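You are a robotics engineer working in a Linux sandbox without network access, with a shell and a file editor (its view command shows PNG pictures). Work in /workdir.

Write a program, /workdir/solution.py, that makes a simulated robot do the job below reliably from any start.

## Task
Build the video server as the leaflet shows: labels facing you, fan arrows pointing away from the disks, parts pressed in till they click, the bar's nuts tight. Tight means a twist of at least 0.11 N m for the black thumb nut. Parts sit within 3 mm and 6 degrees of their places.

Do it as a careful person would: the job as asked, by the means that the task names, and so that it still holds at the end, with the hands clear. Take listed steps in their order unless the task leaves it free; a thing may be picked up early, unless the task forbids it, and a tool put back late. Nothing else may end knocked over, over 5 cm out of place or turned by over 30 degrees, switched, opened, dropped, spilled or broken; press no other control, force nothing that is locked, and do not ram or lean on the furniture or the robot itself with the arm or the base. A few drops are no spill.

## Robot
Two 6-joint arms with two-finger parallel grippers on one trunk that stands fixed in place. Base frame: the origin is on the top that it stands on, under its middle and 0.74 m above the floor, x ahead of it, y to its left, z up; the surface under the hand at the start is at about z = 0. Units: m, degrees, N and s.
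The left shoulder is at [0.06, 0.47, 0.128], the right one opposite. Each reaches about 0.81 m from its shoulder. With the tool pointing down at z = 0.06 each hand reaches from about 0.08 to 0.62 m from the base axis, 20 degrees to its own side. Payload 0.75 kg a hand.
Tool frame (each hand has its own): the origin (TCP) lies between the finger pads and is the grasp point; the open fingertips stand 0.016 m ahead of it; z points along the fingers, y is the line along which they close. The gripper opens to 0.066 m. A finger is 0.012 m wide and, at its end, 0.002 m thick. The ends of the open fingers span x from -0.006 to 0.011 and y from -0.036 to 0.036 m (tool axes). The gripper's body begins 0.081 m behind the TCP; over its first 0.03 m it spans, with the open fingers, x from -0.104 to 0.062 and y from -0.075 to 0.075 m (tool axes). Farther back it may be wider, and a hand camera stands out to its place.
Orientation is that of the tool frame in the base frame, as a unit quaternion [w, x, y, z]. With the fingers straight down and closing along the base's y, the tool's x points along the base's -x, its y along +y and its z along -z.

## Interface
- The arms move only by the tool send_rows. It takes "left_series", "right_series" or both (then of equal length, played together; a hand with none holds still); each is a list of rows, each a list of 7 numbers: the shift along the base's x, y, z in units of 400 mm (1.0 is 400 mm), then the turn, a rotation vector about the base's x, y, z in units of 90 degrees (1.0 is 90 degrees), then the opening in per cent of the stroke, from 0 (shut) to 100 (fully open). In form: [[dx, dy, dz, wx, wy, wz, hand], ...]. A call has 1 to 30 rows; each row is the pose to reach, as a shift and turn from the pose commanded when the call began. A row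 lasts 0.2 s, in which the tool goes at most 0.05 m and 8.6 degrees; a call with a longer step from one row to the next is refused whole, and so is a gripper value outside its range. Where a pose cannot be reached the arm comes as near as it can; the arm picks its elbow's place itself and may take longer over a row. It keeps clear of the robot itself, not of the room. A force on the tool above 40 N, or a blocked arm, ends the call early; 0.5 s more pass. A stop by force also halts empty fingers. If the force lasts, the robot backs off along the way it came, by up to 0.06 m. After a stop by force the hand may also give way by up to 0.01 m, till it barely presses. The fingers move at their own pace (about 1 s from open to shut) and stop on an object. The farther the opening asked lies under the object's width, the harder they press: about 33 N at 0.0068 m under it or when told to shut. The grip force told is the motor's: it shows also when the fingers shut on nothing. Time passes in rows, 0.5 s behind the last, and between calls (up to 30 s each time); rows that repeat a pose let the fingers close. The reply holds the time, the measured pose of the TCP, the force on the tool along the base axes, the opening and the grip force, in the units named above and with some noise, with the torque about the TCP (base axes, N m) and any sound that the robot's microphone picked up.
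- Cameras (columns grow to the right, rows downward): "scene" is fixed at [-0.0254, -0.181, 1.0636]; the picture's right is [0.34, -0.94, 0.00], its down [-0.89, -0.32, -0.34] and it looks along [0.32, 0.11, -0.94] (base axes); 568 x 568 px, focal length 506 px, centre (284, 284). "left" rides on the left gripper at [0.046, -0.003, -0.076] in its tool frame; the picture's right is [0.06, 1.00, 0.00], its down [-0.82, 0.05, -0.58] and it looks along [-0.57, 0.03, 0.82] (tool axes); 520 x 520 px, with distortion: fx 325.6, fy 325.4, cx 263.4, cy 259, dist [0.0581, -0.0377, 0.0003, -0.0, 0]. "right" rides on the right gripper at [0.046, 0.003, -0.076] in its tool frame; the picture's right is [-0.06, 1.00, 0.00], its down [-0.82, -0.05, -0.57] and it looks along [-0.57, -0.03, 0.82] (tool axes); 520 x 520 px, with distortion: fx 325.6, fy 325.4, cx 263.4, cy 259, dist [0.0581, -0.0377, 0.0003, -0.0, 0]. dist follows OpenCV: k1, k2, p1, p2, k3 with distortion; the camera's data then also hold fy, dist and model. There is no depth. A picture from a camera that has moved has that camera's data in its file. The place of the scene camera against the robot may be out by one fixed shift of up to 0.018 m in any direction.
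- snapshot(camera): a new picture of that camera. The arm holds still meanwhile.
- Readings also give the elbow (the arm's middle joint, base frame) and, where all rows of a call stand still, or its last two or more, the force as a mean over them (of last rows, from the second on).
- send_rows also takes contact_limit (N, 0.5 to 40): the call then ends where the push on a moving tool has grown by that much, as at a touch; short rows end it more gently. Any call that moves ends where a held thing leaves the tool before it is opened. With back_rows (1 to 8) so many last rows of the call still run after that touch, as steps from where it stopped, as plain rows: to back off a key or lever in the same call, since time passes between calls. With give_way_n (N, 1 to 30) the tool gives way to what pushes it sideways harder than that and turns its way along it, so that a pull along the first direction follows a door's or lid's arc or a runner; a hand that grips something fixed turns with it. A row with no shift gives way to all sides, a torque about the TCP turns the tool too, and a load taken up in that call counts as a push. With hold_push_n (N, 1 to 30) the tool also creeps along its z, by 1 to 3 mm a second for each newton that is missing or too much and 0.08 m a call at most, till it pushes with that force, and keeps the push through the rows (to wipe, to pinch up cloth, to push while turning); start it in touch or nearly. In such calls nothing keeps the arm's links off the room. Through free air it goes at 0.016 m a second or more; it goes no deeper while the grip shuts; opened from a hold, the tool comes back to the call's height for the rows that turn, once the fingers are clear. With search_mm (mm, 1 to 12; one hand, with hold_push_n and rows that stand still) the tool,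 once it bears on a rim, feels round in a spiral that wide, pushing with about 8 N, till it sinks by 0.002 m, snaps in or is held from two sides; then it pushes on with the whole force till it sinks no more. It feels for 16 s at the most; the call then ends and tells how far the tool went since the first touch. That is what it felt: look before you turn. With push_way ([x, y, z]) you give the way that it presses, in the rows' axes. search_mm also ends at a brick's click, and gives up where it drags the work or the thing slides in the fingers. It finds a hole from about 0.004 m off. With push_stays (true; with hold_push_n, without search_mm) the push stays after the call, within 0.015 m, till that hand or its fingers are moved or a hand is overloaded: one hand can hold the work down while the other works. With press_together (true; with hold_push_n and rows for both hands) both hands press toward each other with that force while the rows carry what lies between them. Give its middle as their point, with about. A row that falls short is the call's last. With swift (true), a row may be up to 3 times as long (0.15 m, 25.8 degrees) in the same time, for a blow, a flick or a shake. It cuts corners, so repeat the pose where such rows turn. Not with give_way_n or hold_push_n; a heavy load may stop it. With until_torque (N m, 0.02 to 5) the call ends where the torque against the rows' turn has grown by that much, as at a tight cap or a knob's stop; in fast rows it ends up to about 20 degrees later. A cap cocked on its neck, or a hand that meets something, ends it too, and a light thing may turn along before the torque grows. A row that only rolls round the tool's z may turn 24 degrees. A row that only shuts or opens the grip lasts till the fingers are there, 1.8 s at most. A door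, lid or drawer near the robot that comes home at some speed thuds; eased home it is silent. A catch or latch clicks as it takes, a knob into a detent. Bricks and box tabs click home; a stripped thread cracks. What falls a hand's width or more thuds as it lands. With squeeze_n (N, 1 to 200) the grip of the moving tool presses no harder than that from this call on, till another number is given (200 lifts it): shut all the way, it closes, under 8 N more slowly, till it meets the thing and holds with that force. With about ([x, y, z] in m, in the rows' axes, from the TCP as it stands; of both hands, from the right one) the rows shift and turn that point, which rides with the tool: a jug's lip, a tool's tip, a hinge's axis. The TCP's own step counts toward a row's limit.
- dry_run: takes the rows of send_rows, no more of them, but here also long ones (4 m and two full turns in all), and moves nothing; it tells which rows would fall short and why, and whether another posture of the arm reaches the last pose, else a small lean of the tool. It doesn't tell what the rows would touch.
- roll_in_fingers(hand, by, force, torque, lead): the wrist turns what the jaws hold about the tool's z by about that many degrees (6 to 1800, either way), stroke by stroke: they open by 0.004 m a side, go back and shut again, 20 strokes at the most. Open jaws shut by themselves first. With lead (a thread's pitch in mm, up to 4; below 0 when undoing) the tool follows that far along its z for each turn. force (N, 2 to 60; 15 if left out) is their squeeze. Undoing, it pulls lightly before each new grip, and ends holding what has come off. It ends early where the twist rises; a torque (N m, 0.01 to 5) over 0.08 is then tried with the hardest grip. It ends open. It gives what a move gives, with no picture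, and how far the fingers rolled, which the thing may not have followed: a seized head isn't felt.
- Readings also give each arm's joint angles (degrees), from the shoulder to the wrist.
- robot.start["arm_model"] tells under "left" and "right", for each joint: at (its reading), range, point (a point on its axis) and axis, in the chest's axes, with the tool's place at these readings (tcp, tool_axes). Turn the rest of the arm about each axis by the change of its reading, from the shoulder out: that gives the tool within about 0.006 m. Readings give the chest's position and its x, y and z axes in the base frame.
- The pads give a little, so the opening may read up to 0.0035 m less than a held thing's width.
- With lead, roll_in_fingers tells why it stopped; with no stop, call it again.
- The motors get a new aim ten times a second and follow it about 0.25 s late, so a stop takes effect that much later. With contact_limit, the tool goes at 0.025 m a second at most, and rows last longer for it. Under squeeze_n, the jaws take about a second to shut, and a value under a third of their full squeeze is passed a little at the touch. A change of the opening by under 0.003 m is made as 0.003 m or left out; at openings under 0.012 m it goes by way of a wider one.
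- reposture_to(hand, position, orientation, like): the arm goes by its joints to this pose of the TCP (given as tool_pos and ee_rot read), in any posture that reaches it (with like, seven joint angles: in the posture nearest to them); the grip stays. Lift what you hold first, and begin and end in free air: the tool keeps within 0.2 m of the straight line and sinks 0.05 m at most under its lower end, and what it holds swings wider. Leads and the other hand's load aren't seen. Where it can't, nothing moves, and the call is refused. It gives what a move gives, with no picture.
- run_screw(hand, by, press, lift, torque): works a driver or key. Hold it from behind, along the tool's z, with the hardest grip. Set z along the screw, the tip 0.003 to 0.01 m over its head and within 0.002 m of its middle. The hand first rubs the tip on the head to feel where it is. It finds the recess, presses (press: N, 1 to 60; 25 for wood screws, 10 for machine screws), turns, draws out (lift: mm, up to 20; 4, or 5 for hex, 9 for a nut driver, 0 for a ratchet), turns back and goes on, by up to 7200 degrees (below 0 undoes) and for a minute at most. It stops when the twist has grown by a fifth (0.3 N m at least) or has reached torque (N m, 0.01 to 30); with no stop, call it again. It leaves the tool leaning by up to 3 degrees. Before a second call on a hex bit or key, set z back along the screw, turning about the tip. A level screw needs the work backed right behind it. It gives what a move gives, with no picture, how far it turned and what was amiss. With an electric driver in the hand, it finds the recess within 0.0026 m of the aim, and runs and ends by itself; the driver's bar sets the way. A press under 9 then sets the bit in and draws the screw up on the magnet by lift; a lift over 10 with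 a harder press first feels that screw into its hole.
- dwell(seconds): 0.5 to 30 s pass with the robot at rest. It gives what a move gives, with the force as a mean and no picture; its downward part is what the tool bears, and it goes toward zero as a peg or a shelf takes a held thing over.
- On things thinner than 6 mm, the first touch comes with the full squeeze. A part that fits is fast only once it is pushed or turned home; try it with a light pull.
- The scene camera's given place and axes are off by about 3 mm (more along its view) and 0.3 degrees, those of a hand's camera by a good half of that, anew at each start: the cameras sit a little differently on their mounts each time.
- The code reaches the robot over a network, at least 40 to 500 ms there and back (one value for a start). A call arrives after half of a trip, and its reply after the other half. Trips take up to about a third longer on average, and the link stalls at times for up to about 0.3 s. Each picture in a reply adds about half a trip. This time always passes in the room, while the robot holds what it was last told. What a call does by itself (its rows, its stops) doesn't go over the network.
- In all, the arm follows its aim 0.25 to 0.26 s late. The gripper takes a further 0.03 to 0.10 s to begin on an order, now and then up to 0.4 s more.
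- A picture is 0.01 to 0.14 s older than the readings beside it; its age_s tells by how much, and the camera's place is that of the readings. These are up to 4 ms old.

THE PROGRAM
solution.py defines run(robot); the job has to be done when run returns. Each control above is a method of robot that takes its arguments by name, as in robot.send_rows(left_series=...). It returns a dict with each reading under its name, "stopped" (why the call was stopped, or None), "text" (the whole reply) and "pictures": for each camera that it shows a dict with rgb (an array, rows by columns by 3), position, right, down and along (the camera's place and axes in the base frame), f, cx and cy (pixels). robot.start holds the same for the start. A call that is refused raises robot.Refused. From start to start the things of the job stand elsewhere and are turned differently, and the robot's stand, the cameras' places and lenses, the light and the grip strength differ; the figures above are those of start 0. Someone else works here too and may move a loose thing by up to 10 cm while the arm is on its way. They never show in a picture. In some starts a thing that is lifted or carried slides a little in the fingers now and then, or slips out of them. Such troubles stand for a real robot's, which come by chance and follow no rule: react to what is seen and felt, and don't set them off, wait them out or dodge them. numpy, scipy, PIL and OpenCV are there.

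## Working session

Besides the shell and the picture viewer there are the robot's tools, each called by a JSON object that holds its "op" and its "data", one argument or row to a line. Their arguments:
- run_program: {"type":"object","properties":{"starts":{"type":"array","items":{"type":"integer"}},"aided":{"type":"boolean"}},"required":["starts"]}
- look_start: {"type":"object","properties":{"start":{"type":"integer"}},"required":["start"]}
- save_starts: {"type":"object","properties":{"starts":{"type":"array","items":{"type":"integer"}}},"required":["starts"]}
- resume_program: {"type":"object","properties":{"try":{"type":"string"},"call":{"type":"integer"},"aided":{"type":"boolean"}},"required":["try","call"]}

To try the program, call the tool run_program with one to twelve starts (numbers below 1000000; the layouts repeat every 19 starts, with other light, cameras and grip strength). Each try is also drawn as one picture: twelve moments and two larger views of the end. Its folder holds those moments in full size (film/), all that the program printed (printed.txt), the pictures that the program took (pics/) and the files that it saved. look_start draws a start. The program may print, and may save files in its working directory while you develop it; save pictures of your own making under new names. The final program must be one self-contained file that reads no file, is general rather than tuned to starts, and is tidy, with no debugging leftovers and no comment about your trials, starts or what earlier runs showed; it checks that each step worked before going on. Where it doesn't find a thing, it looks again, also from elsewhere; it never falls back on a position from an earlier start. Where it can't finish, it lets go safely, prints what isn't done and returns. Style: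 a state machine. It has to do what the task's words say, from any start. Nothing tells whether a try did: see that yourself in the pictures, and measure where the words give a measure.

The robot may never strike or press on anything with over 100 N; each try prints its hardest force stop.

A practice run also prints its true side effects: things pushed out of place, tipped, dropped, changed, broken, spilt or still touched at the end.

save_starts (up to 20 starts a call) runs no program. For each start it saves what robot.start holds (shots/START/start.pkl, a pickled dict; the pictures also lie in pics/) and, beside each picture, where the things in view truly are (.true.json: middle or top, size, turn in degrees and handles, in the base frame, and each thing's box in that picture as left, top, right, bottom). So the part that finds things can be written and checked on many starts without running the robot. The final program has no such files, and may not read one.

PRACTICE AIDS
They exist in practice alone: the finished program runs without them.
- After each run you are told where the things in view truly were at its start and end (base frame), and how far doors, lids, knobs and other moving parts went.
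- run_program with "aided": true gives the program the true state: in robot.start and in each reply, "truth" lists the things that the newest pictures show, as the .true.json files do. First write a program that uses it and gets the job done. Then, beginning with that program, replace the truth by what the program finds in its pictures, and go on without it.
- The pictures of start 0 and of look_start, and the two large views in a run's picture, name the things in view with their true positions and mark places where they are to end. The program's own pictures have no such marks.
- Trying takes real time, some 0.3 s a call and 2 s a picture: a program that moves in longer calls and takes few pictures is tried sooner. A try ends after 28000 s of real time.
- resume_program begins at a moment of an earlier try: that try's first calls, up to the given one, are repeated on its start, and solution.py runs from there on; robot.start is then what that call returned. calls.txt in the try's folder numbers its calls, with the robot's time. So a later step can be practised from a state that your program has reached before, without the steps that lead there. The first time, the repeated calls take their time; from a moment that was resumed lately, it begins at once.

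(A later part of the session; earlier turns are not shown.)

```bash
cd /workdir; cat src/d_vision.py; cat dev/models.tmpl; cat dev/mk_models.py
```

```text
# ----------------------------------------------------------------------------
# Pictures, and fitting shapes to their edges
# ----------------------------------------------------------------------------

class View:
    """A picture with its lens and the camera's pose."""

    def __init__(self, picture, pose):
        self.rgb, self.pose = picture["rgb"], pose
        self.focal = np.array([picture["f"], picture.get("fy", picture["f"])], float)
        self.centre = np.array([picture["cx"], picture["cy"]], float)
        self.lens = np.array(picture.get("dist", np.zeros(5)), float)
        self.size = np.array(self.rgb.shape[1::-1])

    def bend(self, xy):
        x, y = xy[..., 0], xy[..., 1]
        k1, k2, p1, p2, k3 = self.lens
        r = np.minimum(x * x + y * y, 1.8)
        radial = 1 + r * (k1 + r * (k2 + r * k3))
        return np.stack([x * radial + 2 * p1 * x * y + p2 * (r + 2 * x * x),
                         y * radial + 2 * p2 * x * y + p1 * (r + 2 * y * y)], -1)

    def pixels(self, xy):
        return self.bend(xy) * self.focal + self.centre

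    def slopes(self, pixels):
        bent = (np.asarray(pixels, float) - self.centre) / self.focal
        xy = bent
        for _ in range(4):
            xy = xy + bent - self.bend(xy)
        return xy

    def project(self, points):
        local = apply(inv(self.pose), points)
        return self.pixels(local[..., :2] / np.maximum(local[..., 2:], 1.0))

    def inside(self, pixels, margin=0):
        return np.all((pixels >= margin) & (pixels <= self.size - 1 - margin), -1)

    def rays(self, pixels):
        xy = self.slopes(pixels)
        return np.concatenate([xy, np.ones_like(xy[..., :1])], -1) @ self.pose[:3, :3].T

    def on_level(self, pixels, height):
        rays, eye = self.rays(pixels), self.pose[:3, 3]
        return eye + rays * (height - eye[2]) / np.minimum(rays[..., 2:], -1e-3)

    def smoothed(self, sigma):
        return cv2.GaussianBlur(self.rgb.astype(np.float32), (0, 0), sigma)

    def cast(self, scene, xy):
        """For rays of these slopes: the depth, the body hit and its colour."""
        xy = xy.astype(np.float32)
        order = np.argsort(xy[:, 0])
        x, y = xy[order].T
        rays = np.stack([x, y, np.ones_like(x)])
        depth = np.full(len(x), np.inf, np.float32)
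        hit = np.full(len(x), -1)
        colour = np.full((len(x), 3), np.nan, np.float32)
        for index, body in enumerate(scene):
            shape, local = body.shape, inv(self.pose) @ body.pose
            corners = apply(local, shape.corners)
            flat = corners[:, :2] / np.maximum(corners[:, 2:], 1e-3)
            low, high = np.minimum.reduceat(flat, shape.starts), np.maximum.reduceat(flat, shape.starts)
            ahead = np.maximum.reduceat(corners[:, 2], shape.starts) > 0
            first, last = np.searchsorted(x, low[:, 0]), np.searchsorted(x, high[:, 0])
            for k in np.flatnonzero(ahead & (last > first)):
                band = y[first[k]:last[k]]
                ids = first[k] + np.flatnonzero((band > low[k, 1]) & (band < high[k, 1]))
                if not len(ids):
                    continue
                solid = shape.solids[k]
                normals = solid.planes[:, :3] @ local[:3, :3].T
                offsets = solid.planes[:, 3] + normals @ local[:3, 3]
                front = offsets < 0
                if not front.any():
                    continue
                nearness = (normals / offsets[:, None]).astype(np.float32) @ rays[:, ids]
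                enter, leave = nearness[front].min(0), nearness[~front].max(0, initial=1e-9)
                got = (enter > leave) & (enter * depth[ids] > 1)
                face = nearness[front][:, got].argmin(0)
                shade = 0.7 + 0.3 * solid.planes[front, :3] @ body.pose[2, :3]
                ids = ids[got]
                depth[ids], hit[ids] = 1 / enter[got], index
                colour[ids] = shade[face, None] * solid.colour
        back = np.argsort(order)
        return depth[back], hit[back], colour[back]

    def sees(self, scene, points, slack=1.0):
        local = apply(inv(self.pose), points)
        xy = local[:, :2] / np.maximum(local[:, 2:], 1.0)
        return ((local[:, 2] > 1) & self.inside(self.pixels(xy), 3)
                & (self.cast(scene, xy)[0] > local[:, 2] - slack))


def sample(image, pixels):
    pixels = pixels.astype(np.float32)
    flat = pixels.reshape(len(pixels), -1, 2)
    values = cv2.remap(image, flat[..., 0], flat[..., 1], cv2.INTER_LINEAR, borderMode=cv2.BORDER_REPLICATE)
    return values.reshape(pixels.shape[:-1] + image.shape[2:])


class Edges:
    """How well a picture shows the edges of some bodies, as they are shifted sideways.

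    Across each edge the expected run of colours is compared with the picture. The bodies
    are taken to move together, by a step about the pivot."""

    HALF = 7

    def __init__(self, view, scene, bodies, pivot, reach=5.0, grain=1.0, most=700, within=None):
        self.count = 0
        self.pitch = pitch = 0.5 * grain
        eye, to_camera = view.pose[:3, 3], inv(view.pose)
        points, tangents, self.origin = [], [], []
        for index, body in enumerate(bodies):
            shape = body.shape
            facing = np.einsum("nkj,nj->nk", shape.sides, apply(inv(body.pose), eye) - shape.points) > 0
            ids = np.flatnonzero(np.where(shape.smooth, facing[:, 0] != facing[:, 1], facing.any(1)))
            points.append(apply(body.pose, shape.points[ids]))
            tangents.append(shape.tangents[ids] @ body.pose[:3, :3].T)
            self.origin.append(np.c_[np.full(len(ids), index), ids])
        points, tangents, self.origin = np.vstack(points), np.vstack(tangents), np.vstack(self.origin)
        ids = np.flatnonzero(view.inside(view.project(points), 3 + 3 * grain))
        if within:
            ids = ids[norm(points[ids] - pivot, axis=1) < within]
        ids = ids[np.random.default_rng(0).permutation(len(ids))[:4 * most]]
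        ids = ids[view.sees(scene, points[ids], 0.4)][:int(1.6 * most)]
        if not len(ids):
            return
        local, along = apply(to_camera, points[ids]), tangents[ids] @ view.pose[:3, :3]
        xy = local[:, :2] / local[:, 2:]
        way = unit(along[:, :2] - xy * along[:, 2:])
        across = way[:, ::-1] * [-1, 1]
        pixel = 1 / view.focal[0]

        # The expected profiles, blurred like the picture.
        spots = (np.arange(-self.HALF - 3, self.HALF + 3) + 0.5) * pitch
        colours = view.cast(scene, (xy[:, None] + across[:, None] * spots[:, None] * pixel).reshape(-1, 2))[2]
        jumps = np.diff(colours.reshape(len(ids), -1, 3), axis=1)
        own = norm(jumps[:, self.HALF + 2], axis=1)
        keep = np.flatnonzero((own > 9) & np.isfinite(jumps).all((1, 2)))[:most]
        if not len(keep):
            return
        lag = np.arange(-self.HALF - 2, self.HALF + 3)
        kernel = np.exp(-0.5 * ((lag[2:-2, None] - lag) / 2.2) ** 2)
        window = np.exp(-0.5 * (lag[2:-2] / 4.5) ** 2)
        expected = np.einsum("ij,njc->nic", kernel / kernel[self.HALF].sum(), jumps[keep])
        ids, local, xy, way, across = ids[keep], local[keep], xy[keep], way[keep], across[keep]

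        # The profiles in the picture, and their likeness to the expected ones at each shift.
        span = int(np.ceil(reach / pitch))
        spots = (np.arange(-self.HALF - span - 1, self.HALF + span + 1) + 0.5) * pitch * pixel
        lines = xy[:, None] + across[:, None] * spots[:, None]
        image = view.smoothed(0.65 * grain)
        seen = sum(sample(image, view.pixels(lines + way[:, None] * k * grain * pixel)) for k in (-1.2, 0, 1.2)) / 3
        seen = np.lib.stride_tricks.sliding_window_view(np.diff(seen, axis=1), 2 * self.HALF + 1, axis=1)
        strength = np.sqrt(np.einsum("nic,i->n", expected ** 2, window))
        energy = np.einsum("nsci,nsci,i->ns", seen, seen, window.astype(np.float32))
        overlap = np.einsum("nsci,nic->ns", seen, (expected * window[:, None]).astype(np.float32))
        floor = 2.5 ** 2 + (0.12 * strength) ** 2
        self.likeness = overlap / strength[:, None] / np.sqrt(energy + floor[:, None])
        self.shifts = np.arange(-span, span + 1) * pitch
        self.weight = np.minimum(own[keep] / 45, 1.0)
        self.count, self.origin, self.points = len(ids), self.origin[ids], points[ids]
        self.image_points, self.across = view.pixels(xy), across
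        pull = np.c_[across, -(across * xy).sum(1)] / local[:, 2:] / pixel @ view.pose[:3, :3].T
        self.jacobian = np.c_[pull, rad(np.cross(self.points - pivot, pull))]

    def likeness_at(self, steps):
        """Each edge's likeness after each of these steps."""
        index = np.rint((self.jacobian @ steps.T - self.shifts[0]) / self.pitch).astype(int)
        values = np.take_along_axis(self.likeness, np.clip(index, 0, len(self.shifts) - 1), 1)
        return np.where((index >= 0) & (index < len(self.shifts)), values, 0)

    def merit(self, steps):
        return self.weight @ np.maximum(self.likeness_at(steps), 0) ** 2

    def offsets(self, step, sigma):
        """Where each edge is found near its place after the step, and how surely."""
        now = self.jacobian @ step
        odds = np.exp(12 * (self.likeness - 0.55) - 0.5 * ((self.shifts - now[:, None]) / sigma) ** 2)
        total = odds.sum(1) + 1e-12
        found = odds @ self.shifts / total
        return found, self.weight * total / (total + 3) / (1 + ((found - now) / sigma) ** 2)


class Fit:
    """The step that lays edges on a picture, its information and the share of edges found."""

    def __init__(self, edge_sets, prior, start=None, search=0):
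        edge_sets = [e for e in edge_sets if e.count]
        self.step, self.information = np.zeros(6), np.zeros((6, 6))
        self.share, self.count = 0.0, sum(e.weight.sum() for e in edge_sets)
        if not edge_sets:
            return
        centre = np.zeros(6) if start is None else start
        stiffness, step = inv(prior), np.zeros(6)
        if search:
            step = self.best_guess(edge_sets, prior, search)
        for sigma in (4, 3, 2.5, 2, 2, 2):
            information, pull = np.zeros((6, 6)), np.zeros(6)
            for e in edge_sets:
                found, weight = e.offsets(step, sigma * e.pitch)
                weight = weight / (1.6 * e.pitch) ** 2 / np.sqrt(1 + e.count / 60)
                information += e.jacobian.T * weight @ e.jacobian
                pull += e.jacobian.T * weight @ found
            step = np.linalg.solve(information + stiffness, pull + stiffness @ centre)
        self.step, self.information = step, information
        self.share = sum(e.weight @ np.clip(e.likeness_at(step[None])[:, 0] * 2.5 - 0.75, 0, 1)
                         for e in edge_sets) / self.count

    @staticmethod
    def best_guess(edge_sets, prior, tries):
        rng, root = np.random.default_rng(1), np.linalg.cholesky(prior)
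        steps = np.vstack([np.zeros(6), rng.normal(size=(tries, 6)) @ root.T])
        for scale in (0.4, 0.2, 0.1, 0):
            merit = sum(e.merit(steps) for e in edge_sets)
            merit *= 1 - 0.01 * (np.linalg.solve(root, steps.T) ** 2).sum(0)
            best = steps[np.argsort(-merit)[:8]]
            steps = np.vstack([best, np.repeat(best, tries // 16, 0)
                               + scale * rng.normal(size=(8 * (tries // 16), 6)) @ root.T])
        return best[0]


# ----------------------------------------------------------------------------
# The kit. Its frame lies on the table under the middle of the chassis, x away
# from the robot and y toward the disks. A part's frame lies in its middle, with
# the kit's axes when the part is built in.
# ----------------------------------------------------------------------------

TABLE, BOARD, STEEL, WHITE = (58, 80, 100), (132, 130, 122), (128, 128, 126), (190, 185, 172)
BLACK, SOOT, GREEN, ORANGE = (34, 32, 33), (12, 12, 12), (26, 76, 36), (170, 80, 28)
GOLD, PURPLE, METAL, HOLDER = (140, 112, 48), (90, 45, 125), (158, 155, 146), (125, 124, 120)
DISK_COLOURS = {"red": (150, 38, 36), "yellow": (185, 140, 22), "green": (40, 125, 58), "blue": (32, 68, 135)}
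UNKNOWN = (np.nan,) * 3

BOARD_TOP, FLOOR, PCB = 8.0, @15.7, @17.7
PCB_Y, CPU_X, PIN_SPAN = @-89.8, @-64.3, @36.0
MEMORY_XS, CARD_X, POWER_X = (@-16.1, @12.0), @42.0, @78.3
FAN_XS, FAN_Y = (@-41.9, @42.2), @-6.2
DISK_XS, DISK_Y = np.array([-1.5, -0.5, 0.5, 1.5]) * @36.0, @83.9
STUD_X, POST_TOP, STUD_TOP = @84.2, @93.5, @108.1


def card_slot(x, length):
    solids = [box(around(x, @8.1), around(PCB_Y, length), (PCB, @24.0), BLACK)]
    for end in (-1, 1):
        solids += channel(x, PCB_Y + end * (length / 2 + @2.9), end, @7.3, @6.0, (PCB, @34.7), @2.1, WHITE)
    return solids


def channel(x, y, end, width, depth, zs, wall, colour):
    """A U that takes the end of a flat part; (x, y) is the middle of its outer back."""
    solids = [box(around(x, width), sorted((y, y - end * wall)), zs, colour)]
    for side in (-1, 1):
        solids.append(box(around(x + side * (width - wall) / 2, wall),
                          sorted((y - end * wall, y - end * depth)), zs, colour))
    return solids


def kit_shape():
    solids = [box((-130, 170), (-380, 380), (0, BOARD_TOP), BOARD),
              box(around(0, @201.0), (@148.4, @155.2), (BOARD_TOP, @78.1), BLACK),
              box((-100, 100), (@-151.0, @-147.9), (BOARD_TOP, @68.2), (105, 110, 105)),
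              box((@-97.0, @93.9), (@-145.9, @-34.2), (FLOOR, PCB), GREEN),
              box((@-71.9, @71.8), (@30.0, 138), (FLOOR, PCB), GREEN),
              box(around(CPU_X, @27.7), around(PCB_Y, @27.8), (PCB, @20.8), (150, 135, 112))]
    solids += walls(around(CPU_X, @44.9), around(PCB_Y, @44.9), (PCB, @25.1), @1.5, WHITE)
    for side in (-1, 1):
        centre, top = (CPU_X, PCB_Y + side * PIN_SPAN), @25.6
        solids += [rod(centre, @9.5, (PCB, top), WHITE), rod(centre, @4.1, (top, top + 0.05), SOOT),
                   box(around(side * @98.4, 2), (-148, 150), (BOARD_TOP, @27.9), STEEL)]
    for x in MEMORY_XS:
        solids += card_slot(x, 68)
    solids += card_slot(CARD_X, 92)
    solids += walls(around(POWER_X, @33.9), around(PCB_Y, @96.8), (PCB, @28.0), @4.6, BLACK)
    for x in FAN_XS:
        solids += walls(around(x, @65.9), around(FAN_Y, @30.8), (FLOOR, @30.8), @2.6, BLACK)
    for x in DISK_XS:
        solids += [box(around(x, @10.5), (DISK_Y - @39.1, DISK_Y - @6.1), (PCB, @23.0), BLACK),
                   box(around(x, @9.5), (DISK_Y + @0.4, DISK_Y + @40.1), (PCB, @22.6), BLACK)]
        for end in (-1, 1):
            solids += channel(x, DISK_Y + end * @53.0, end, @20.7, @12.8, (PCB, @55.9), 2.6, BLACK)
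    for x, y, length in ((@-100.2, @-205.0, @27.4), (@-100.3, @204.9, @22.2), (@-80.2, @-305.3, @37.6), (@-80.2, @305.1, @32.5)):
        solids.append(box(around(x, @10.6), around(y, length), (BOARD_TOP, 8.1), (175, 172, 160)))
    for side in (-1, 1):
        solids += [rod((side * STUD_X, DISK_Y), @4.6, (POST_TOP, STUD_TOP), (160, 145, 110)),
                   rod((side * STUD_X, DISK_Y), @10.4, (POST_TOP - 0.1, POST_TOP), METAL)]
    for y in (@-290.5, @-336.5):
        centre, top = (@129.6, y), @14.2
        solids += [rod(centre, @7.8, (BOARD_TOP, top), HOLDER), rod(centre, @5.5, (top, top + 0.05), (60, 60, 58))]
    plain = [box((-100, 100), (-150, 150), (BOARD_TOP, FLOOR), STEEL),
             box((-700, 420), (-700, 700), (-20, 0), TABLE)]
    plain += [rod((side * STUD_X, DISK_Y), 8.9, (FLOOR, POST_TOP - 0.1), (90, 110, 95)) for side in (-1, 1)]
    return Shape(solids, 3.0, plain)


def disk_shape(colour):
    return Shape([box((-7.5, 7.5), (-50, 50), (-32, 38), colour),
                  box(around(0, @11.4), (@-44.0, @-27.8), (38, 38.05), WHITE),
                  box((-7.55, -7.5), around(0, @62.2), (@-7.7, @32.2), (170, 168, 165))],
                 plain=[box((-2, 2), (4, 38), (-38, -32), BLACK)])


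def memory_shape():
    solids = [box((-0.8, 0.8), (-34, 34), (-15, 15), (40, 110, 55)),
              box((-0.85, -0.8), (@-29.5, @0.6), (@4.6, @14.4), WHITE)]
    solids += [box((-2, 2), around(y * @15.5, @9.8), (@-4.1, @5.0), BLACK) for y in (-1.5, -0.5, 0.5, 1.5)]
    return Shape(solids, 1.5)


def card_shape():
    solids = [box((-0.8, 0.8), (-46, 46), (-26, 26), PURPLE)]
    solids += [box((-5, 5), around(side * @27.0, @13.8), (@-1.2, @11.0), (165, 130, 40)) for side in (-1, 1)]
    solids += [box((-2, 2), around(y * @23.7, @10.1), (@-15.8, @-6.7), BLACK) for y in (-1.5, -0.5, 0.5, 1.5)]
    return Shape(solids, 1.5)


def power_shape():
    return Shape([box((-13, 13), (-46, 46), (-23, 23), ORANGE),
                  box(around(0, @17.9), around(0, @78.8), (23, 23.05), (105, 50, 20)),
                  box((-13.05, -13), around(0, @66.0), (@-2.0, @18.4), WHITE)])


def fan_shape():
    return Shape([box((-30, 30), (-12.5, 12.5), (-30, 30), BLACK),
                  rod((0, 0), @21.5, (-12.6, -12.5), (185, 185, 182), axis=1),
                  box(around(0, @9.0), (@-1.0, @9.9), (30, 30.05), WHITE),
                  prism([(@-11.5, -1.0), (0, @-11.2), (@11.1, -1.0)], (30, 30.05), WHITE)], 1.5)


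def sink_shape():
    top = -8.0
    solids = [box((-20, 20), (-20, 20), (-14, top), METAL)]
    solids += [box(around(k * @5.0, @1.7), (-20, 20), (top, 14), METAL) for k in range(-4, 5)]
    for side in (-1, 1):
        lug = @-6.6
        solids += [box(around(0, @18.8), sorted((side * 20, side * 43)), (lug - 3, lug), METAL),
                   rod((0, side * PIN_SPAN), @4.2, (lug, lug + 0.05), (45, 42, 38))]
    return Shape(solids, 1.5, [box((-19, 19), (-18.5, 18.5), (top, 6), (45, 42, 38))])


def bar_shape():
    solids = [box((-93, 93), (-9, 9), (-3, 3), (170, 170, 160))]
    solids += [rod((side * STUD_X, 0), @5.9, (3, 3.05), (70, 70, 66)) for side in (-1, 1)]
    return Shape(solids)


KIT = kit_shape()
DISKS = {name: disk_shape(colour) for name, colour in DISK_COLOURS.items()}
MEMORY, CARD, POWER, FAN, SINK, BAR = (
    memory_shape(), card_shape(), power_shape(), fan_shape(), sink_shape(), bar_shape())
PIN = Shape([rod((0, 0), 13, (-1.5, 10.5), WHITE), rod((0, 0), 4, (-10.5, -1.5), WHITE)], 1.2)
NUT = Shape([rod((0, 0), 19.5, (-6, 6), BLACK), rod((0, 0), 5.5, (6, 6.05), SOOT)])
import re
t=open('/workdir/dev/models.tmpl').read()
open('/workdir/src/c_models.py','w').write(re.sub(r'@(-?[\d.]+)',lambda m:m.group(1),t)+'\n\n')
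```

```bash
cd /workdir; cat dev/kin.py dev/rec.py dev/lib.py dev/views.py; cat solution.py
```

```text
import numpy as np
from scipy.spatial.transform import Rotation as Rot
rad=np.radians; deg=np.degrees
def RX(a):
    c,s=np.cos(rad(a)),np.sin(rad(a)); return np.array([[1,0,0],[0,c,-s],[0,s,c]])
def RY(a):
    c,s=np.cos(rad(a)),np.sin(rad(a)); return np.array([[c,0,s],[0,1,0],[-s,0,c]])
def RZ(a):
    c,s=np.cos(rad(a)),np.sin(rad(a)); return np.array([[c,-s,0],[s,c,0],[0,0,1]])
def q2R(q): return Rot.from_quat([q[1],q[2],q[3],q[0]]).as_matrix()
def logR(R): return Rot.from_matrix(R).as_rotvec()
def expR(w): return Rot.from_rotvec(w).as_matrix()
DOWN=np.diag([-1.,1,-1])
TT=np.array([[0,0,1],[0,1,0],[-1,0,0.]])
L1,L2,L3,A2=0.30585,0.3,0.1997,11.227
LO=np.array([-175,-104,2,-175,-105,-175.]); HI=np.array([175,70,178,175,126,175.])
SG={'left':-1,'right':1}
def shoulder(side): return np.array([0.06,-0.47*SG[side],0.128])
def fk(side,q,full=False):
    s=SG[side]; R1=RZ(s*q[0]); R2=R1@RY(q[1]+A2-90); R3=R1@RY(q[1]+q[2]-90); R4=R3@RX(s*q[3]); R5=R4@RY(q[4]); R6=R5@RX(s*q[5])
    S=shoulder(side); E=S+L1*R2[:,0]; W=E+L2*R3[:,0]; P=W+L3*R6[:,0]
    if full: return P,R6@TT,[S,S,E,W,W,W],[s*R1[:,2],R1[:,1],R1[:,1],s*R3[:,0],R4[:,1],s*R6[:,0]]
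    return P,R6@TT
def jac(side,q):
    P,R,pts,ax=fk(side,q,True)
    return np.array([np.r_[np.cross(a,P-p),a] for p,a in zip(pts,ax)]).T
def wrap(a): return (a+180)%360-180
def ik(side,p,R,near=None):
    s=SG[side]; W=np.asarray(p)-L3*R[:,2]-shoulder(side)
    h=deg(np.arctan2(W[1],W[0])); r=np.hypot(W[0],W[1]); d=np.hypot(r,W[2])
    c=(d*d-L1*L1-L2*L2)/(2*L1*L2)
    if abs(c)>1: return None
    b=np.arccos(c); up=90-deg(np.arctan2(W[2],r)+np.arctan2(L2*np.sin(b),L1+L2*np.cos(b)))
    q2=up-A2; q3=deg(b)+A2
    M=(RZ(h)@RY(q2+q3-90)).T@R@TT.T
    q5=deg(np.arccos(np.clip(M[0,0],-1,1))); q4=deg(np.arctan2(M[1,0],-M[2,0])); q6=deg(np.arctan2(M[0,1],M[0,2]))
    a=np.array([s*h,q2,q3,s*q4,q5,s*q6]); b=np.array([s*h,q2,q3,wrap(s*q4+180),-q5,wrap(s*q6+180)])
    if near is None: return a
    return a if np.abs(a-near).sum()<=np.abs(b-near).sum() else b
def ok(q,m=2): return q is not None and (q>LO+m).all() and (q<HI-m).all()
def joints(r,side): return np.array(r[side+'_joint angles'])[[0,1,3,4,5,6]]
def pose(r,side): return np.array(r[side+'_tool_pos']),q2R(r[side+'_ee_rot'])
import pickle,time,cv2,os,numpy as np
class Rec:
    """Wraps the robot and logs every call."""
    def __init__(s,robot):
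        s.r=robot; s.Refused=robot.Refused; s.start=robot.start; s.n=0; s.note=None
        s.f=open('log.pkl','wb'); s.save('start',{},robot.start,0)
    def save(s,name,k,r,dt):
        d=dict(r); d['pictures']={c:{a:b for a,b in p.items() if a!='rgb'} for c,p in r.get('pictures',{}).items()}
        for c,p in r.get('pictures',{}).items(): d['pictures'][c]['png']=cv2.imencode('.png',p['rgb'])[1]
        pickle.dump(dict(n=s.n,name=name,args=k,reply=d,dt=dt,note=s.note),s.f); s.f.flush()
    def __getattr__(s,name):
        def call(**k):
            t=time.time(); r=getattr(s.r,name)(**k)
            if name!='dry_run': s.n+=1
            s.save(name,k,r,time.time()-t); return r
        return call
def load(run):
    out=[]; f=open(os.path.join(run,'log.pkl'),'rb')
    while True:
        try: out.append(pickle.load(f))
        except (EOFError,pickle.UnpicklingError): return out
def rgb(p): return cv2.imdecode(p['png'],1)
import glob as _g
for _f in sorted(_g.glob('/workdir/src/*.py')): exec(compile(open(_f).read(),_f,'exec'))
np.set_printoptions(suppress=True,precision=2,linewidth=170)
def render(view,scene,step=1):
    u,v=np.meshgrid(np.arange(0,view.size[0],step),np.arange(0,view.size[1],step))
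    d,h,c=view.cast(scene,view.slopes(np.stack([u,v],-1).reshape(-1,2)))
    return np.nan_to_num(c.reshape(u.shape+(3,)),nan=60).clip(0,255).astype(np.uint8)
def overlay(view,scene,bodies=None,scale=2,crop=None,gamma=0.6,label=None):
    im=cv2.resize(view.rgb,None,fx=scale,fy=scale,interpolation=cv2.INTER_CUBIC); im=np.ascontiguousarray((255*(im/255.)**gamma).astype(np.uint8)[...,::-1])
    e=Edges(view,scene,scene if bodies is None else bodies,np.zeros(3),most=4000)
    if e.count:
        l=e.likeness_at(np.zeros((1,6)))[:,0]
        for p,a in zip(e.image_points,l): cv2.circle(im,tuple((((p+.5)*scale-.5)*8).astype(int)),7,(0,255,255) if a>0.55 else (0,0,255),-1,cv2.LINE_AA,3)
    if crop is not None:
        c,h=crop; c=view.project(np.array(c,float)); im=cv2.getRectSubPix(im,(int(2*h*scale),)*2,tuple(((c+.5)*scale-.5).tolist()))
    im=np.ascontiguousarray(im[::-1,::-1])
    if label: cv2.putText(im,str(label),(2,14),0,.5,(255,0,255))
    return im
def sheet(ims,cols,path='/workdir/v/a.png'):
    ims=list(ims)
    while len(ims)%cols: ims.append(np.zeros_like(ims[0]))
    cv2.imwrite(path,np.vstack([np.hstack(ims[i:i+cols]) for i in range(0,len(ims),cols)]))
import pickle,cv2,numpy as np
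from kin import *
from rec import rgb
GA={'1':[-3.35,-2.61,-0.5,-0.43,0.67,-0.42,0.04],'12':[3.78,-3.49,1.83,0.27,-0.65,0.01,0.05]}
Kc=np.array([[325.6,0,263.4],[0,325.4,259],[0,0,1]]); Dc=np.array([0.0581,-0.0377,0.0003,0,0])
def views(which=('1','12')):
    out=[]
    for k in which:
        V,X=pickle.load(open(f'/workdir/runs/004_start{k}/sfm.pkl','rb')); x=np.array(GA[k]); G=expR(rad(x[3:6])); mask={}
        for v in V: v['rgb']=rgb(v['p'])
        for side in SG:
            g=np.array([cv2.cvtColor(v['rgb'],cv2.COLOR_RGB2GRAY) for v in V if v['side']==side])
            mask[side]=cv2.erode((np.percentile(g,85,axis=0)>62).astype(np.uint8),np.ones((9,9)))
        for v in V:
            if v['inl']<40: continue
            c=G@(v['ct']-[.35,0,0])*(1+x[6]*.01)+[.35,0,0]+x[:3]*1e-3-[0.335,-0.02,0]
            out.append(dict(c=c*1e3,R=G@v['Rt'],rgb=v['rgb'],mask=mask[v['side']],side=v['side'],run=k,n=v['n']))
    return out
def proj(v,P):
    Q=(P-v['c'])@v['R']; z=np.maximum(Q[...,2],1); x=Q[...,0]/z; y=Q[...,1]/z; r=np.minimum(x*x+y*y,2); k=1+Dc[0]*r+Dc[1]*r*r
    return np.stack([(x*k+2*Dc[2]*x*y)*Kc[0,0]+Kc[0,2],(y*k+Dc[2]*(r+2*y*y))*Kc[1,1]+Kc[1,2]],-1)
def plane(V,o,u,w,ur,wr,s,best=9,gamma=0.6,grid=10,axis=None,minc=0.2):
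    """image of the plane o+a*u+b*w; a to the right, b downward"""
    a=np.linspace(*ur,int(abs(ur[1]-ur[0])*s)+1); b=np.linspace(*wr,int(abs(wr[1]-wr[0])*s)+1)
    P=(np.array(o)+a[None,:,None]*np.array(u)+b[:,None,None]*np.array(w)).astype(np.float32)
    n=np.array(axis,float); mid=P[len(b)//2,len(a)//2]; sc=[]
    for v in V:
        uv=proj(v,P[::len(b)//8,::len(a)//8]).astype(np.float32); m=cv2.remap(v['mask'],uv[...,0],uv[...,1],cv2.INTER_NEAREST).mean()
        d=v['c']-mid; c=d@n/np.linalg.norm(d); sc.append(m*c**2/np.linalg.norm(d)*(c>minc))
    st=[]
    for i in np.argsort(sc)[::-1][:best]:
        v=V[i]; uv=proj(v,P).astype(np.float32); im=cv2.remap(v['rgb'],uv[...,0],uv[...,1],cv2.INTER_CUBIC).astype(np.float32)
        im[cv2.remap(v['mask'],uv[...,0],uv[...,1],cv2.INTER_NEAREST)==0]=np.nan; st.append(im)
    import warnings; warnings.simplefilter('ignore')
    im=np.nan_to_num(np.nanmedian(st,0)) if len(st)>1 else np.nan_to_num(st[0]); im=np.ascontiguousarray((255*(im/255)**gamma).clip(0,255).astype(np.uint8)[...,::-1])
    ov=im.copy()
    for val in range(int(min(ur)//grid+1)*grid,int(max(ur)),grid):
        x=int(round(abs(val-ur[0])*s)); cv2.line(ov,(x,0),(x,len(b)),(0,255,255),1); cv2.putText(im,str(val),(x-10,12),0,.38,(0,0,255)); cv2.putText(ov,str(val),(x-10,12),0,.38,(0,0,255))
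    for val in range(int(min(wr)//grid+1)*grid,int(max(wr)),grid):
        y=int(round(abs(val-wr[0])*s)); cv2.line(ov,(0,y),(len(a),y),(0,255,255),1); cv2.putText(im,str(val),(0,y+4),0,.38,(0,0,255)); cv2.putText(ov,str(val),(0,y+4),0,.38,(0,0,255))
    return cv2.addWeighted(im,.8,ov,.2,0)
def top(V,z,xr,yr,s,**k): return plane(V,[0,0,z],[0,1,0],[1,0,0],yr[::-1],xr[::-1],s,axis=[0,0,1],**k)
def crops(V,P,half,n=6,size=420,cols=3,gamma=0.55,draw=None,skip=0):
    """virtual upright close-ups of point P from n different directions"""
    P=np.array(P,float); c=[]
    for v in V:
        d=v['c']-P; D=np.linalg.norm(d); Q=P+half*0.7*np.array([[0,0,0],[1,0,0],[-1,0,0],[0,1,0],[0,-1,0]])
        uv=proj(v,Q).astype(np.float32)[None]
        if (d@v['R'][:,2])<0 and cv2.remap(v['mask'],uv[...,0],uv[...,1],cv2.INTER_NEAREST).mean()>0.7: c.append((v,d/D,D))
    pick=[]
    while c and len(pick)<n+skip:
        c.sort(key=lambda e:-min([np.linalg.norm(e[1]-p[1]) for p in pick]+[0.7])/e[2]**1.5); pick.append(c.pop(0))
    ims=[]
    for v,d,D in pick[skip:]:
        r=np.cross([0,0,1],d); r/=np.linalg.norm(r); dn=np.cross(r,d); a=np.linspace(-half,half,size)
        uv=proj(v,P+a[None,:,None]*r+a[:,None,None]*dn).astype(np.float32)
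        im=cv2.remap(v['rgb'],uv[...,0],uv[...,1],cv2.INTER_CUBIC); im=np.ascontiguousarray((255*(im/255.)**gamma).astype(np.uint8)[...,::-1])
        if draw:
            for X,col in draw(v):
                Y=X-v['c']; Y=Y*(-D/(Y@d))[:,None]+v['c']-P
                for x,y in (np.c_[Y@r,Y@dn]/half+1)*(size-1)/2: cv2.circle(im,(int(x*8),int(y*8)),5,col,-1,cv2.LINE_AA,3)
        cv2.putText(im,f"{v['run']}:{v['n']} az{deg(np.arctan2(d[1],d[0])):.0f} el{deg(np.arcsin(d[2])):.0f}",(2,12),0,.45,(0,0,255)); ims.append(im)
    while len(ims)%cols: ims.append(np.zeros((size,size,3),np.uint8))
    return np.vstack([np.hstack(ims[i:i+cols]) for i in range(0,len(ims),cols)])
import sys,time; sys.path.insert(0,'/workdir/dev')
from kin import *
from rec import Rec
np.set_printoptions(suppress=True,precision=2,linewidth=170)
class Arm:
    def __init__(s,robot,side):
        s.r=robot; s.side=side; s.last=robot.start
        s.p,s.R=pose(s.last,side); s.g=100; s.q=ik(side,s.p,s.R); s.tag=''
    def rows(s,ps,**k):
        rows=[list((p-s.p)/0.4)+list(logR(R@s.R.T)/(np.pi/2))+[s.g] for p,R in ps]
        s.r.note=(s.side,ps[-1],s.tag)
        s.last=s.r.send_rows(**{s.side+'_series':rows},**k); s.p,s.R=ps[-1]
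        if s.last['stopped'] or 'short' in s.last['text']: print('STOP',s.last['stopped'],[l for l in s.last['text'].split('\n') if not l.startswith(('left_','right_','chest'))])
    def go(s,p,R,**k):
        q=ik(s.side,p,R,s.q); n=1
        while True:
            ps=[fk(s.side,s.q+(q-s.q)*i/n) for i in range(n+1)]
            if all(np.linalg.norm(a[0]-b[0])<0.048 and deg(np.linalg.norm(logR(a[1]@b[1].T)))<8.4 for a,b in zip(ps,ps[1:])): break
            n+=1
        ps=ps[1:]
        while ps: s.rows(ps[:20],**k); ps=ps[20:]
        s.q=q
    def say(s,t):
        p,R=pose(s.last,s.side); print(t,'pos',p*1e3,'cmd-pos',(s.p-p)*1e3,'lag',s.q-joints(s.last,s.side),'F',s.last[s.side+'_ft_force'],'t',s.last['time_s'])
def run(robot):
    robot=Rec(robot); rng=np.random.default_rng(0)
    A={s:Arm(robot,s) for s in SG}; a=A['right']; b=A['left']
    P=lambda *v: np.array(v,float)
    b.go(P(0.3,0.25,0.22),DOWN)
    a.go(P(0.16,-0.15,0.2),DOWN); a.go(P(0.16,-0.15,0.10),RY(20)@DOWN)
    for g in (100,70,40,20,0):
        a.g=g; a.tag='fingers'; a.rows([(a.p,a.R)]); robot.snapshot(camera='right')
    a.go(P(0.16,-0.15,0.10),DOWN)
    a.say('arrive'); a.last=robot.dwell(seconds=2); a.say('dwell')
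    a.tag='loop'; q0=a.q.copy()
    for u in [1,2,3,4,5,6,5,4,3,2,1,0,-1,-2,-3,-4,-5,-6,-5,-4,-3,-2,-1,0,1,2]:
        a.go(*fk('right',q0+u*np.array([.3,.3,.3,.8,.6,.8])))
    a.tag='rand'
    for i in range(30):
        a.go(P(0.16,-0.15,0.10)+rng.normal(size=3)*0.004,expR(rad(rng.normal(size=3)))@DOWN)
    a.tag='touch'
    a.go(P(0.14,-0.2,0.04),DOWN); a.say('above')
    for lim in (3,8):
        a.go(P(0.14,-0.2,-0.01),DOWN,contact_limit=lim); a.say('touch')
        a.go(a.p+[0,0,0.04],DOWN); a.say('up40')
        a.last=robot.reposture_to(hand='right',position=[0.14,-0.2,0.04],orientation=[0,0,1,0]); a.p=P(0.14,-0.2,0.04); a.R=DOWN; a.q=ik('right',a.p,a.R); a.say('reposture')
    for z in (0.02,0.015,0.01,0.005,0,-0.005,-0.01,-0.015):
        a.go(P(0.14,-0.2,z),DOWN); a.say('push')
    a.go(P(0.14,-0.2,0.025),DOWN); a.say('up')
    a.rows([(a.p,a.R)]*8,hold_push_n=10); a.say('hold10'); print(a.last['text'])
    a.go(a.p+[0,0,0.04],DOWN); a.say('up40')
    a.go(P(0.25,-0.15,0.22),DOWN); a.g=100
    b.go(P(0.3,0.17,0.2),RZ(-90)@RY(-35)@DOWN)
    a.last=robot.reposture_to(hand='right',position=[0.3,-0.04,0.17],orientation=[0,0,1,0]); a.p=P(0.3,-0.04,0.17); a.R=DOWN; a.q=ik('right',a.p,a.R); a.say('reposture')
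    for yaw,g in ((0,100),(45,100),(90,100),(90,20),(135,20),(180,20)):
        a.g=g; a.tag='look'; a.go(a.p,RZ(yaw)@DOWN); a.rows([(a.p,a.R)]); robot.snapshot(camera='left')
```

View /workdir/start0/pics/000_scene.png

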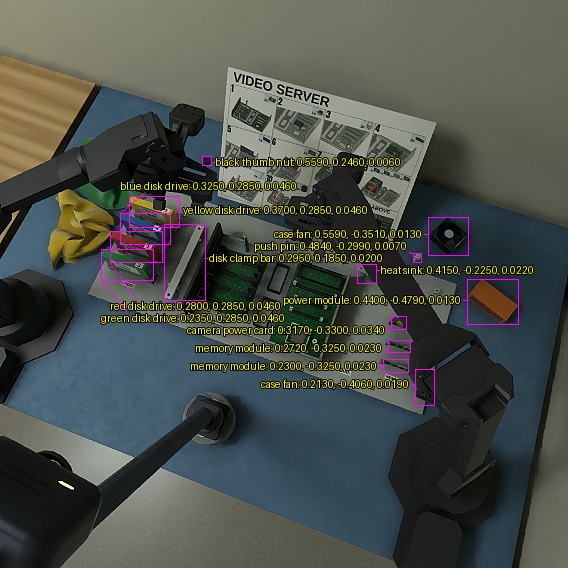

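```bash
cd /workdir; ls runs/005_start1/pics runs/005_start1; cat mont.py; python3 mont.py v/a.png 3 1 0 runs/005_start1/pics/*right.png; python3 mont.py v/b.png 3 1 1 runs/005_start1/pics/*left.png; cat shots/12/pics/*scene*.true.json | head -c 2500
```

```text
runs/005_start1:
calls.txt
film
film.png
log.pkl
pics
printed.txt
solution.py

runs/005_start1/pics:
000_left.json
000_left.png
000_right.json
000_right.png
000_scene.json
000_scene.png
005_right.json
005_right.png
008_right.json
008_right.png
010_right.json
010_right.png
012_right.json
012_right.png
014_right.json
014_right.png
111_left.json
111_left.png
115_left.json
115_left.png
118_left.json
118_left.png
122_left.json
122_left.png
125_left.json
125_left.png
129_left.json
129_left.png
import sys
from PIL import Image, ImageDraw
# usage: mont.py out cols scale rot files...
out,cols,scale,rot=sys.argv[1],int(sys.argv[2]),float(sys.argv[3]),int(sys.argv[4]); fs=sys.argv[5:]
ims=[]
for f in fs:
    im=Image.open(f).convert('RGB')
    if rot: im=im.rotate(rot)
    im=im.resize((int(im.width*scale),int(im.height*scale)),Image.LANCZOS)
    ImageDraw.Draw(im).text((3,3),f.split('/')[-1],fill=(255,255,0)); ims.append(im)
w=max(i.width for i in ims);h=max(i.height for i in ims)
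W=Image.new('RGB',(w*cols,h*((len(ims)+cols-1)//cols)))
for i,im in enumerate(ims): W.paste(im,(w*(i%cols),h*(i//cols)))
W.save(out)
{"time_s": 0.0, "things": [{"name": "disk clamp bar", "centre": [0.345, 0.185, 0.02], "size": [0.018, 0.186, 0.006], "yaw": -90.0, "tilt": 0, "foot_top_z": [0.017, 0.023], "box": [212, 365, 234, 383]}, {"name": "heat sink", "centre": [0.465, -0.225, 0.022], "size": [0.086, 0.04, 0.028], "yaw": -90.0, "tilt": 0, "foot_top_z": [0.008, 0.036], "box": [255, 236, 280, 259]}, {"name": "red disk drive", "centre": [0.33, 0.285, 0.046], "size": [0.1, 0.015, 0.076], "yaw": -90.0, "tilt": 0, "foot_top_z": [0.009, 0.084], "box": [148, 363, 185, 406]}, {"name": "yellow disk drive", "centre": [0.42, 0.285, 0.046], "size": [0.1, 0.015, 0.076], "yaw": -90.0, "tilt": 0, "foot_top_z": [0.009, 0.084], "box": [116, 337, 157, 387]}, {"name": "green disk drive", "centre": [0.285, 0.285, 0.046], "size": [0.1, 0.015, 0.076], "yaw": -90.0, "tilt": 0, "foot_top_z": [0.009, 0.084], "box": [165, 377, 188, 416]}, {"name": "blue disk drive", "centre": [0.375, 0.285, 0.046], "size": [0.1, 0.015, 0.076], "yaw": -90.0, "tilt": 0, "foot_top_z": [0.009, 0.084], "box": [132, 349, 173, 396]}, {"name": "black thumb nut", "centre": [0.459, 0.294, 0.014], "size": [0.02, 0.019, 0.012], "yaw": 65.0, "tilt": 0, "foot_top_z": [0.008, 0.02]}, {"name": "case fan", "centre": [0.604, -0.352, 0.013], "size": [0.025, 0.06, 0.06], "yaw": 122.0, "tilt": 90, "foot_top_z": [0.0, 0.025], "box": [243, 198, 266, 219]}, {"name": "black thumb nut", "centre": [0.134, 0.185, 0.006], "size": [0.02, 0.019, 0.012], "yaw": -161.0, "tilt": 0, "foot_top_z": [0.0, 0.012], "box": [272, 403, 282, 414]}, {"name": "case fan", "centre": [0.32, -0.482, 0.013], "size": [0.025, 0.06, 0.06], "yaw": 37.0, "tilt": 90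, "foot_top_z": [0.0, 0.025], "box": [356, 211, 382, 232]}, {"name": "memory module", "centre": [0.28, -0.325, 0.023], "size": [0.068, 0.004, 0.03], "yaw": -90.0, "tilt": 0, "foot_top_z": [0.008, 0.038], "box": [343, 241, 358, 262]}, {"name": "memory module", "centre": [0.322, -0.325, 0.023], "size": [0.068, 0.004, 0.03], "yaw": -90.0, "tilt": 0, "foot_top_z": [0.008, 0.038], "box": [329, 235, 344, 256]}, {"name": "camera power card", "centre": [0.367, -0.33, 0.034], "size": [0.092, 0.01, 0.052], "yaw": -90.0, "tilt": 0, "foot_top_z": [0.008, 0.06], "box": [312, 219, 333, 251]}, {"name": "power module", "centre": [0.417, -0.33, 0.031], "size": [0.092, 0.026, 0.046], "yaw": -90.0, "tilt": 0, "foot_top_z": [0.008, 0.054], "box": [292, 213, 321, 248]}, {"name": "video server chassis", "centre": [0.335, -0.017, 0.058], "size"
```

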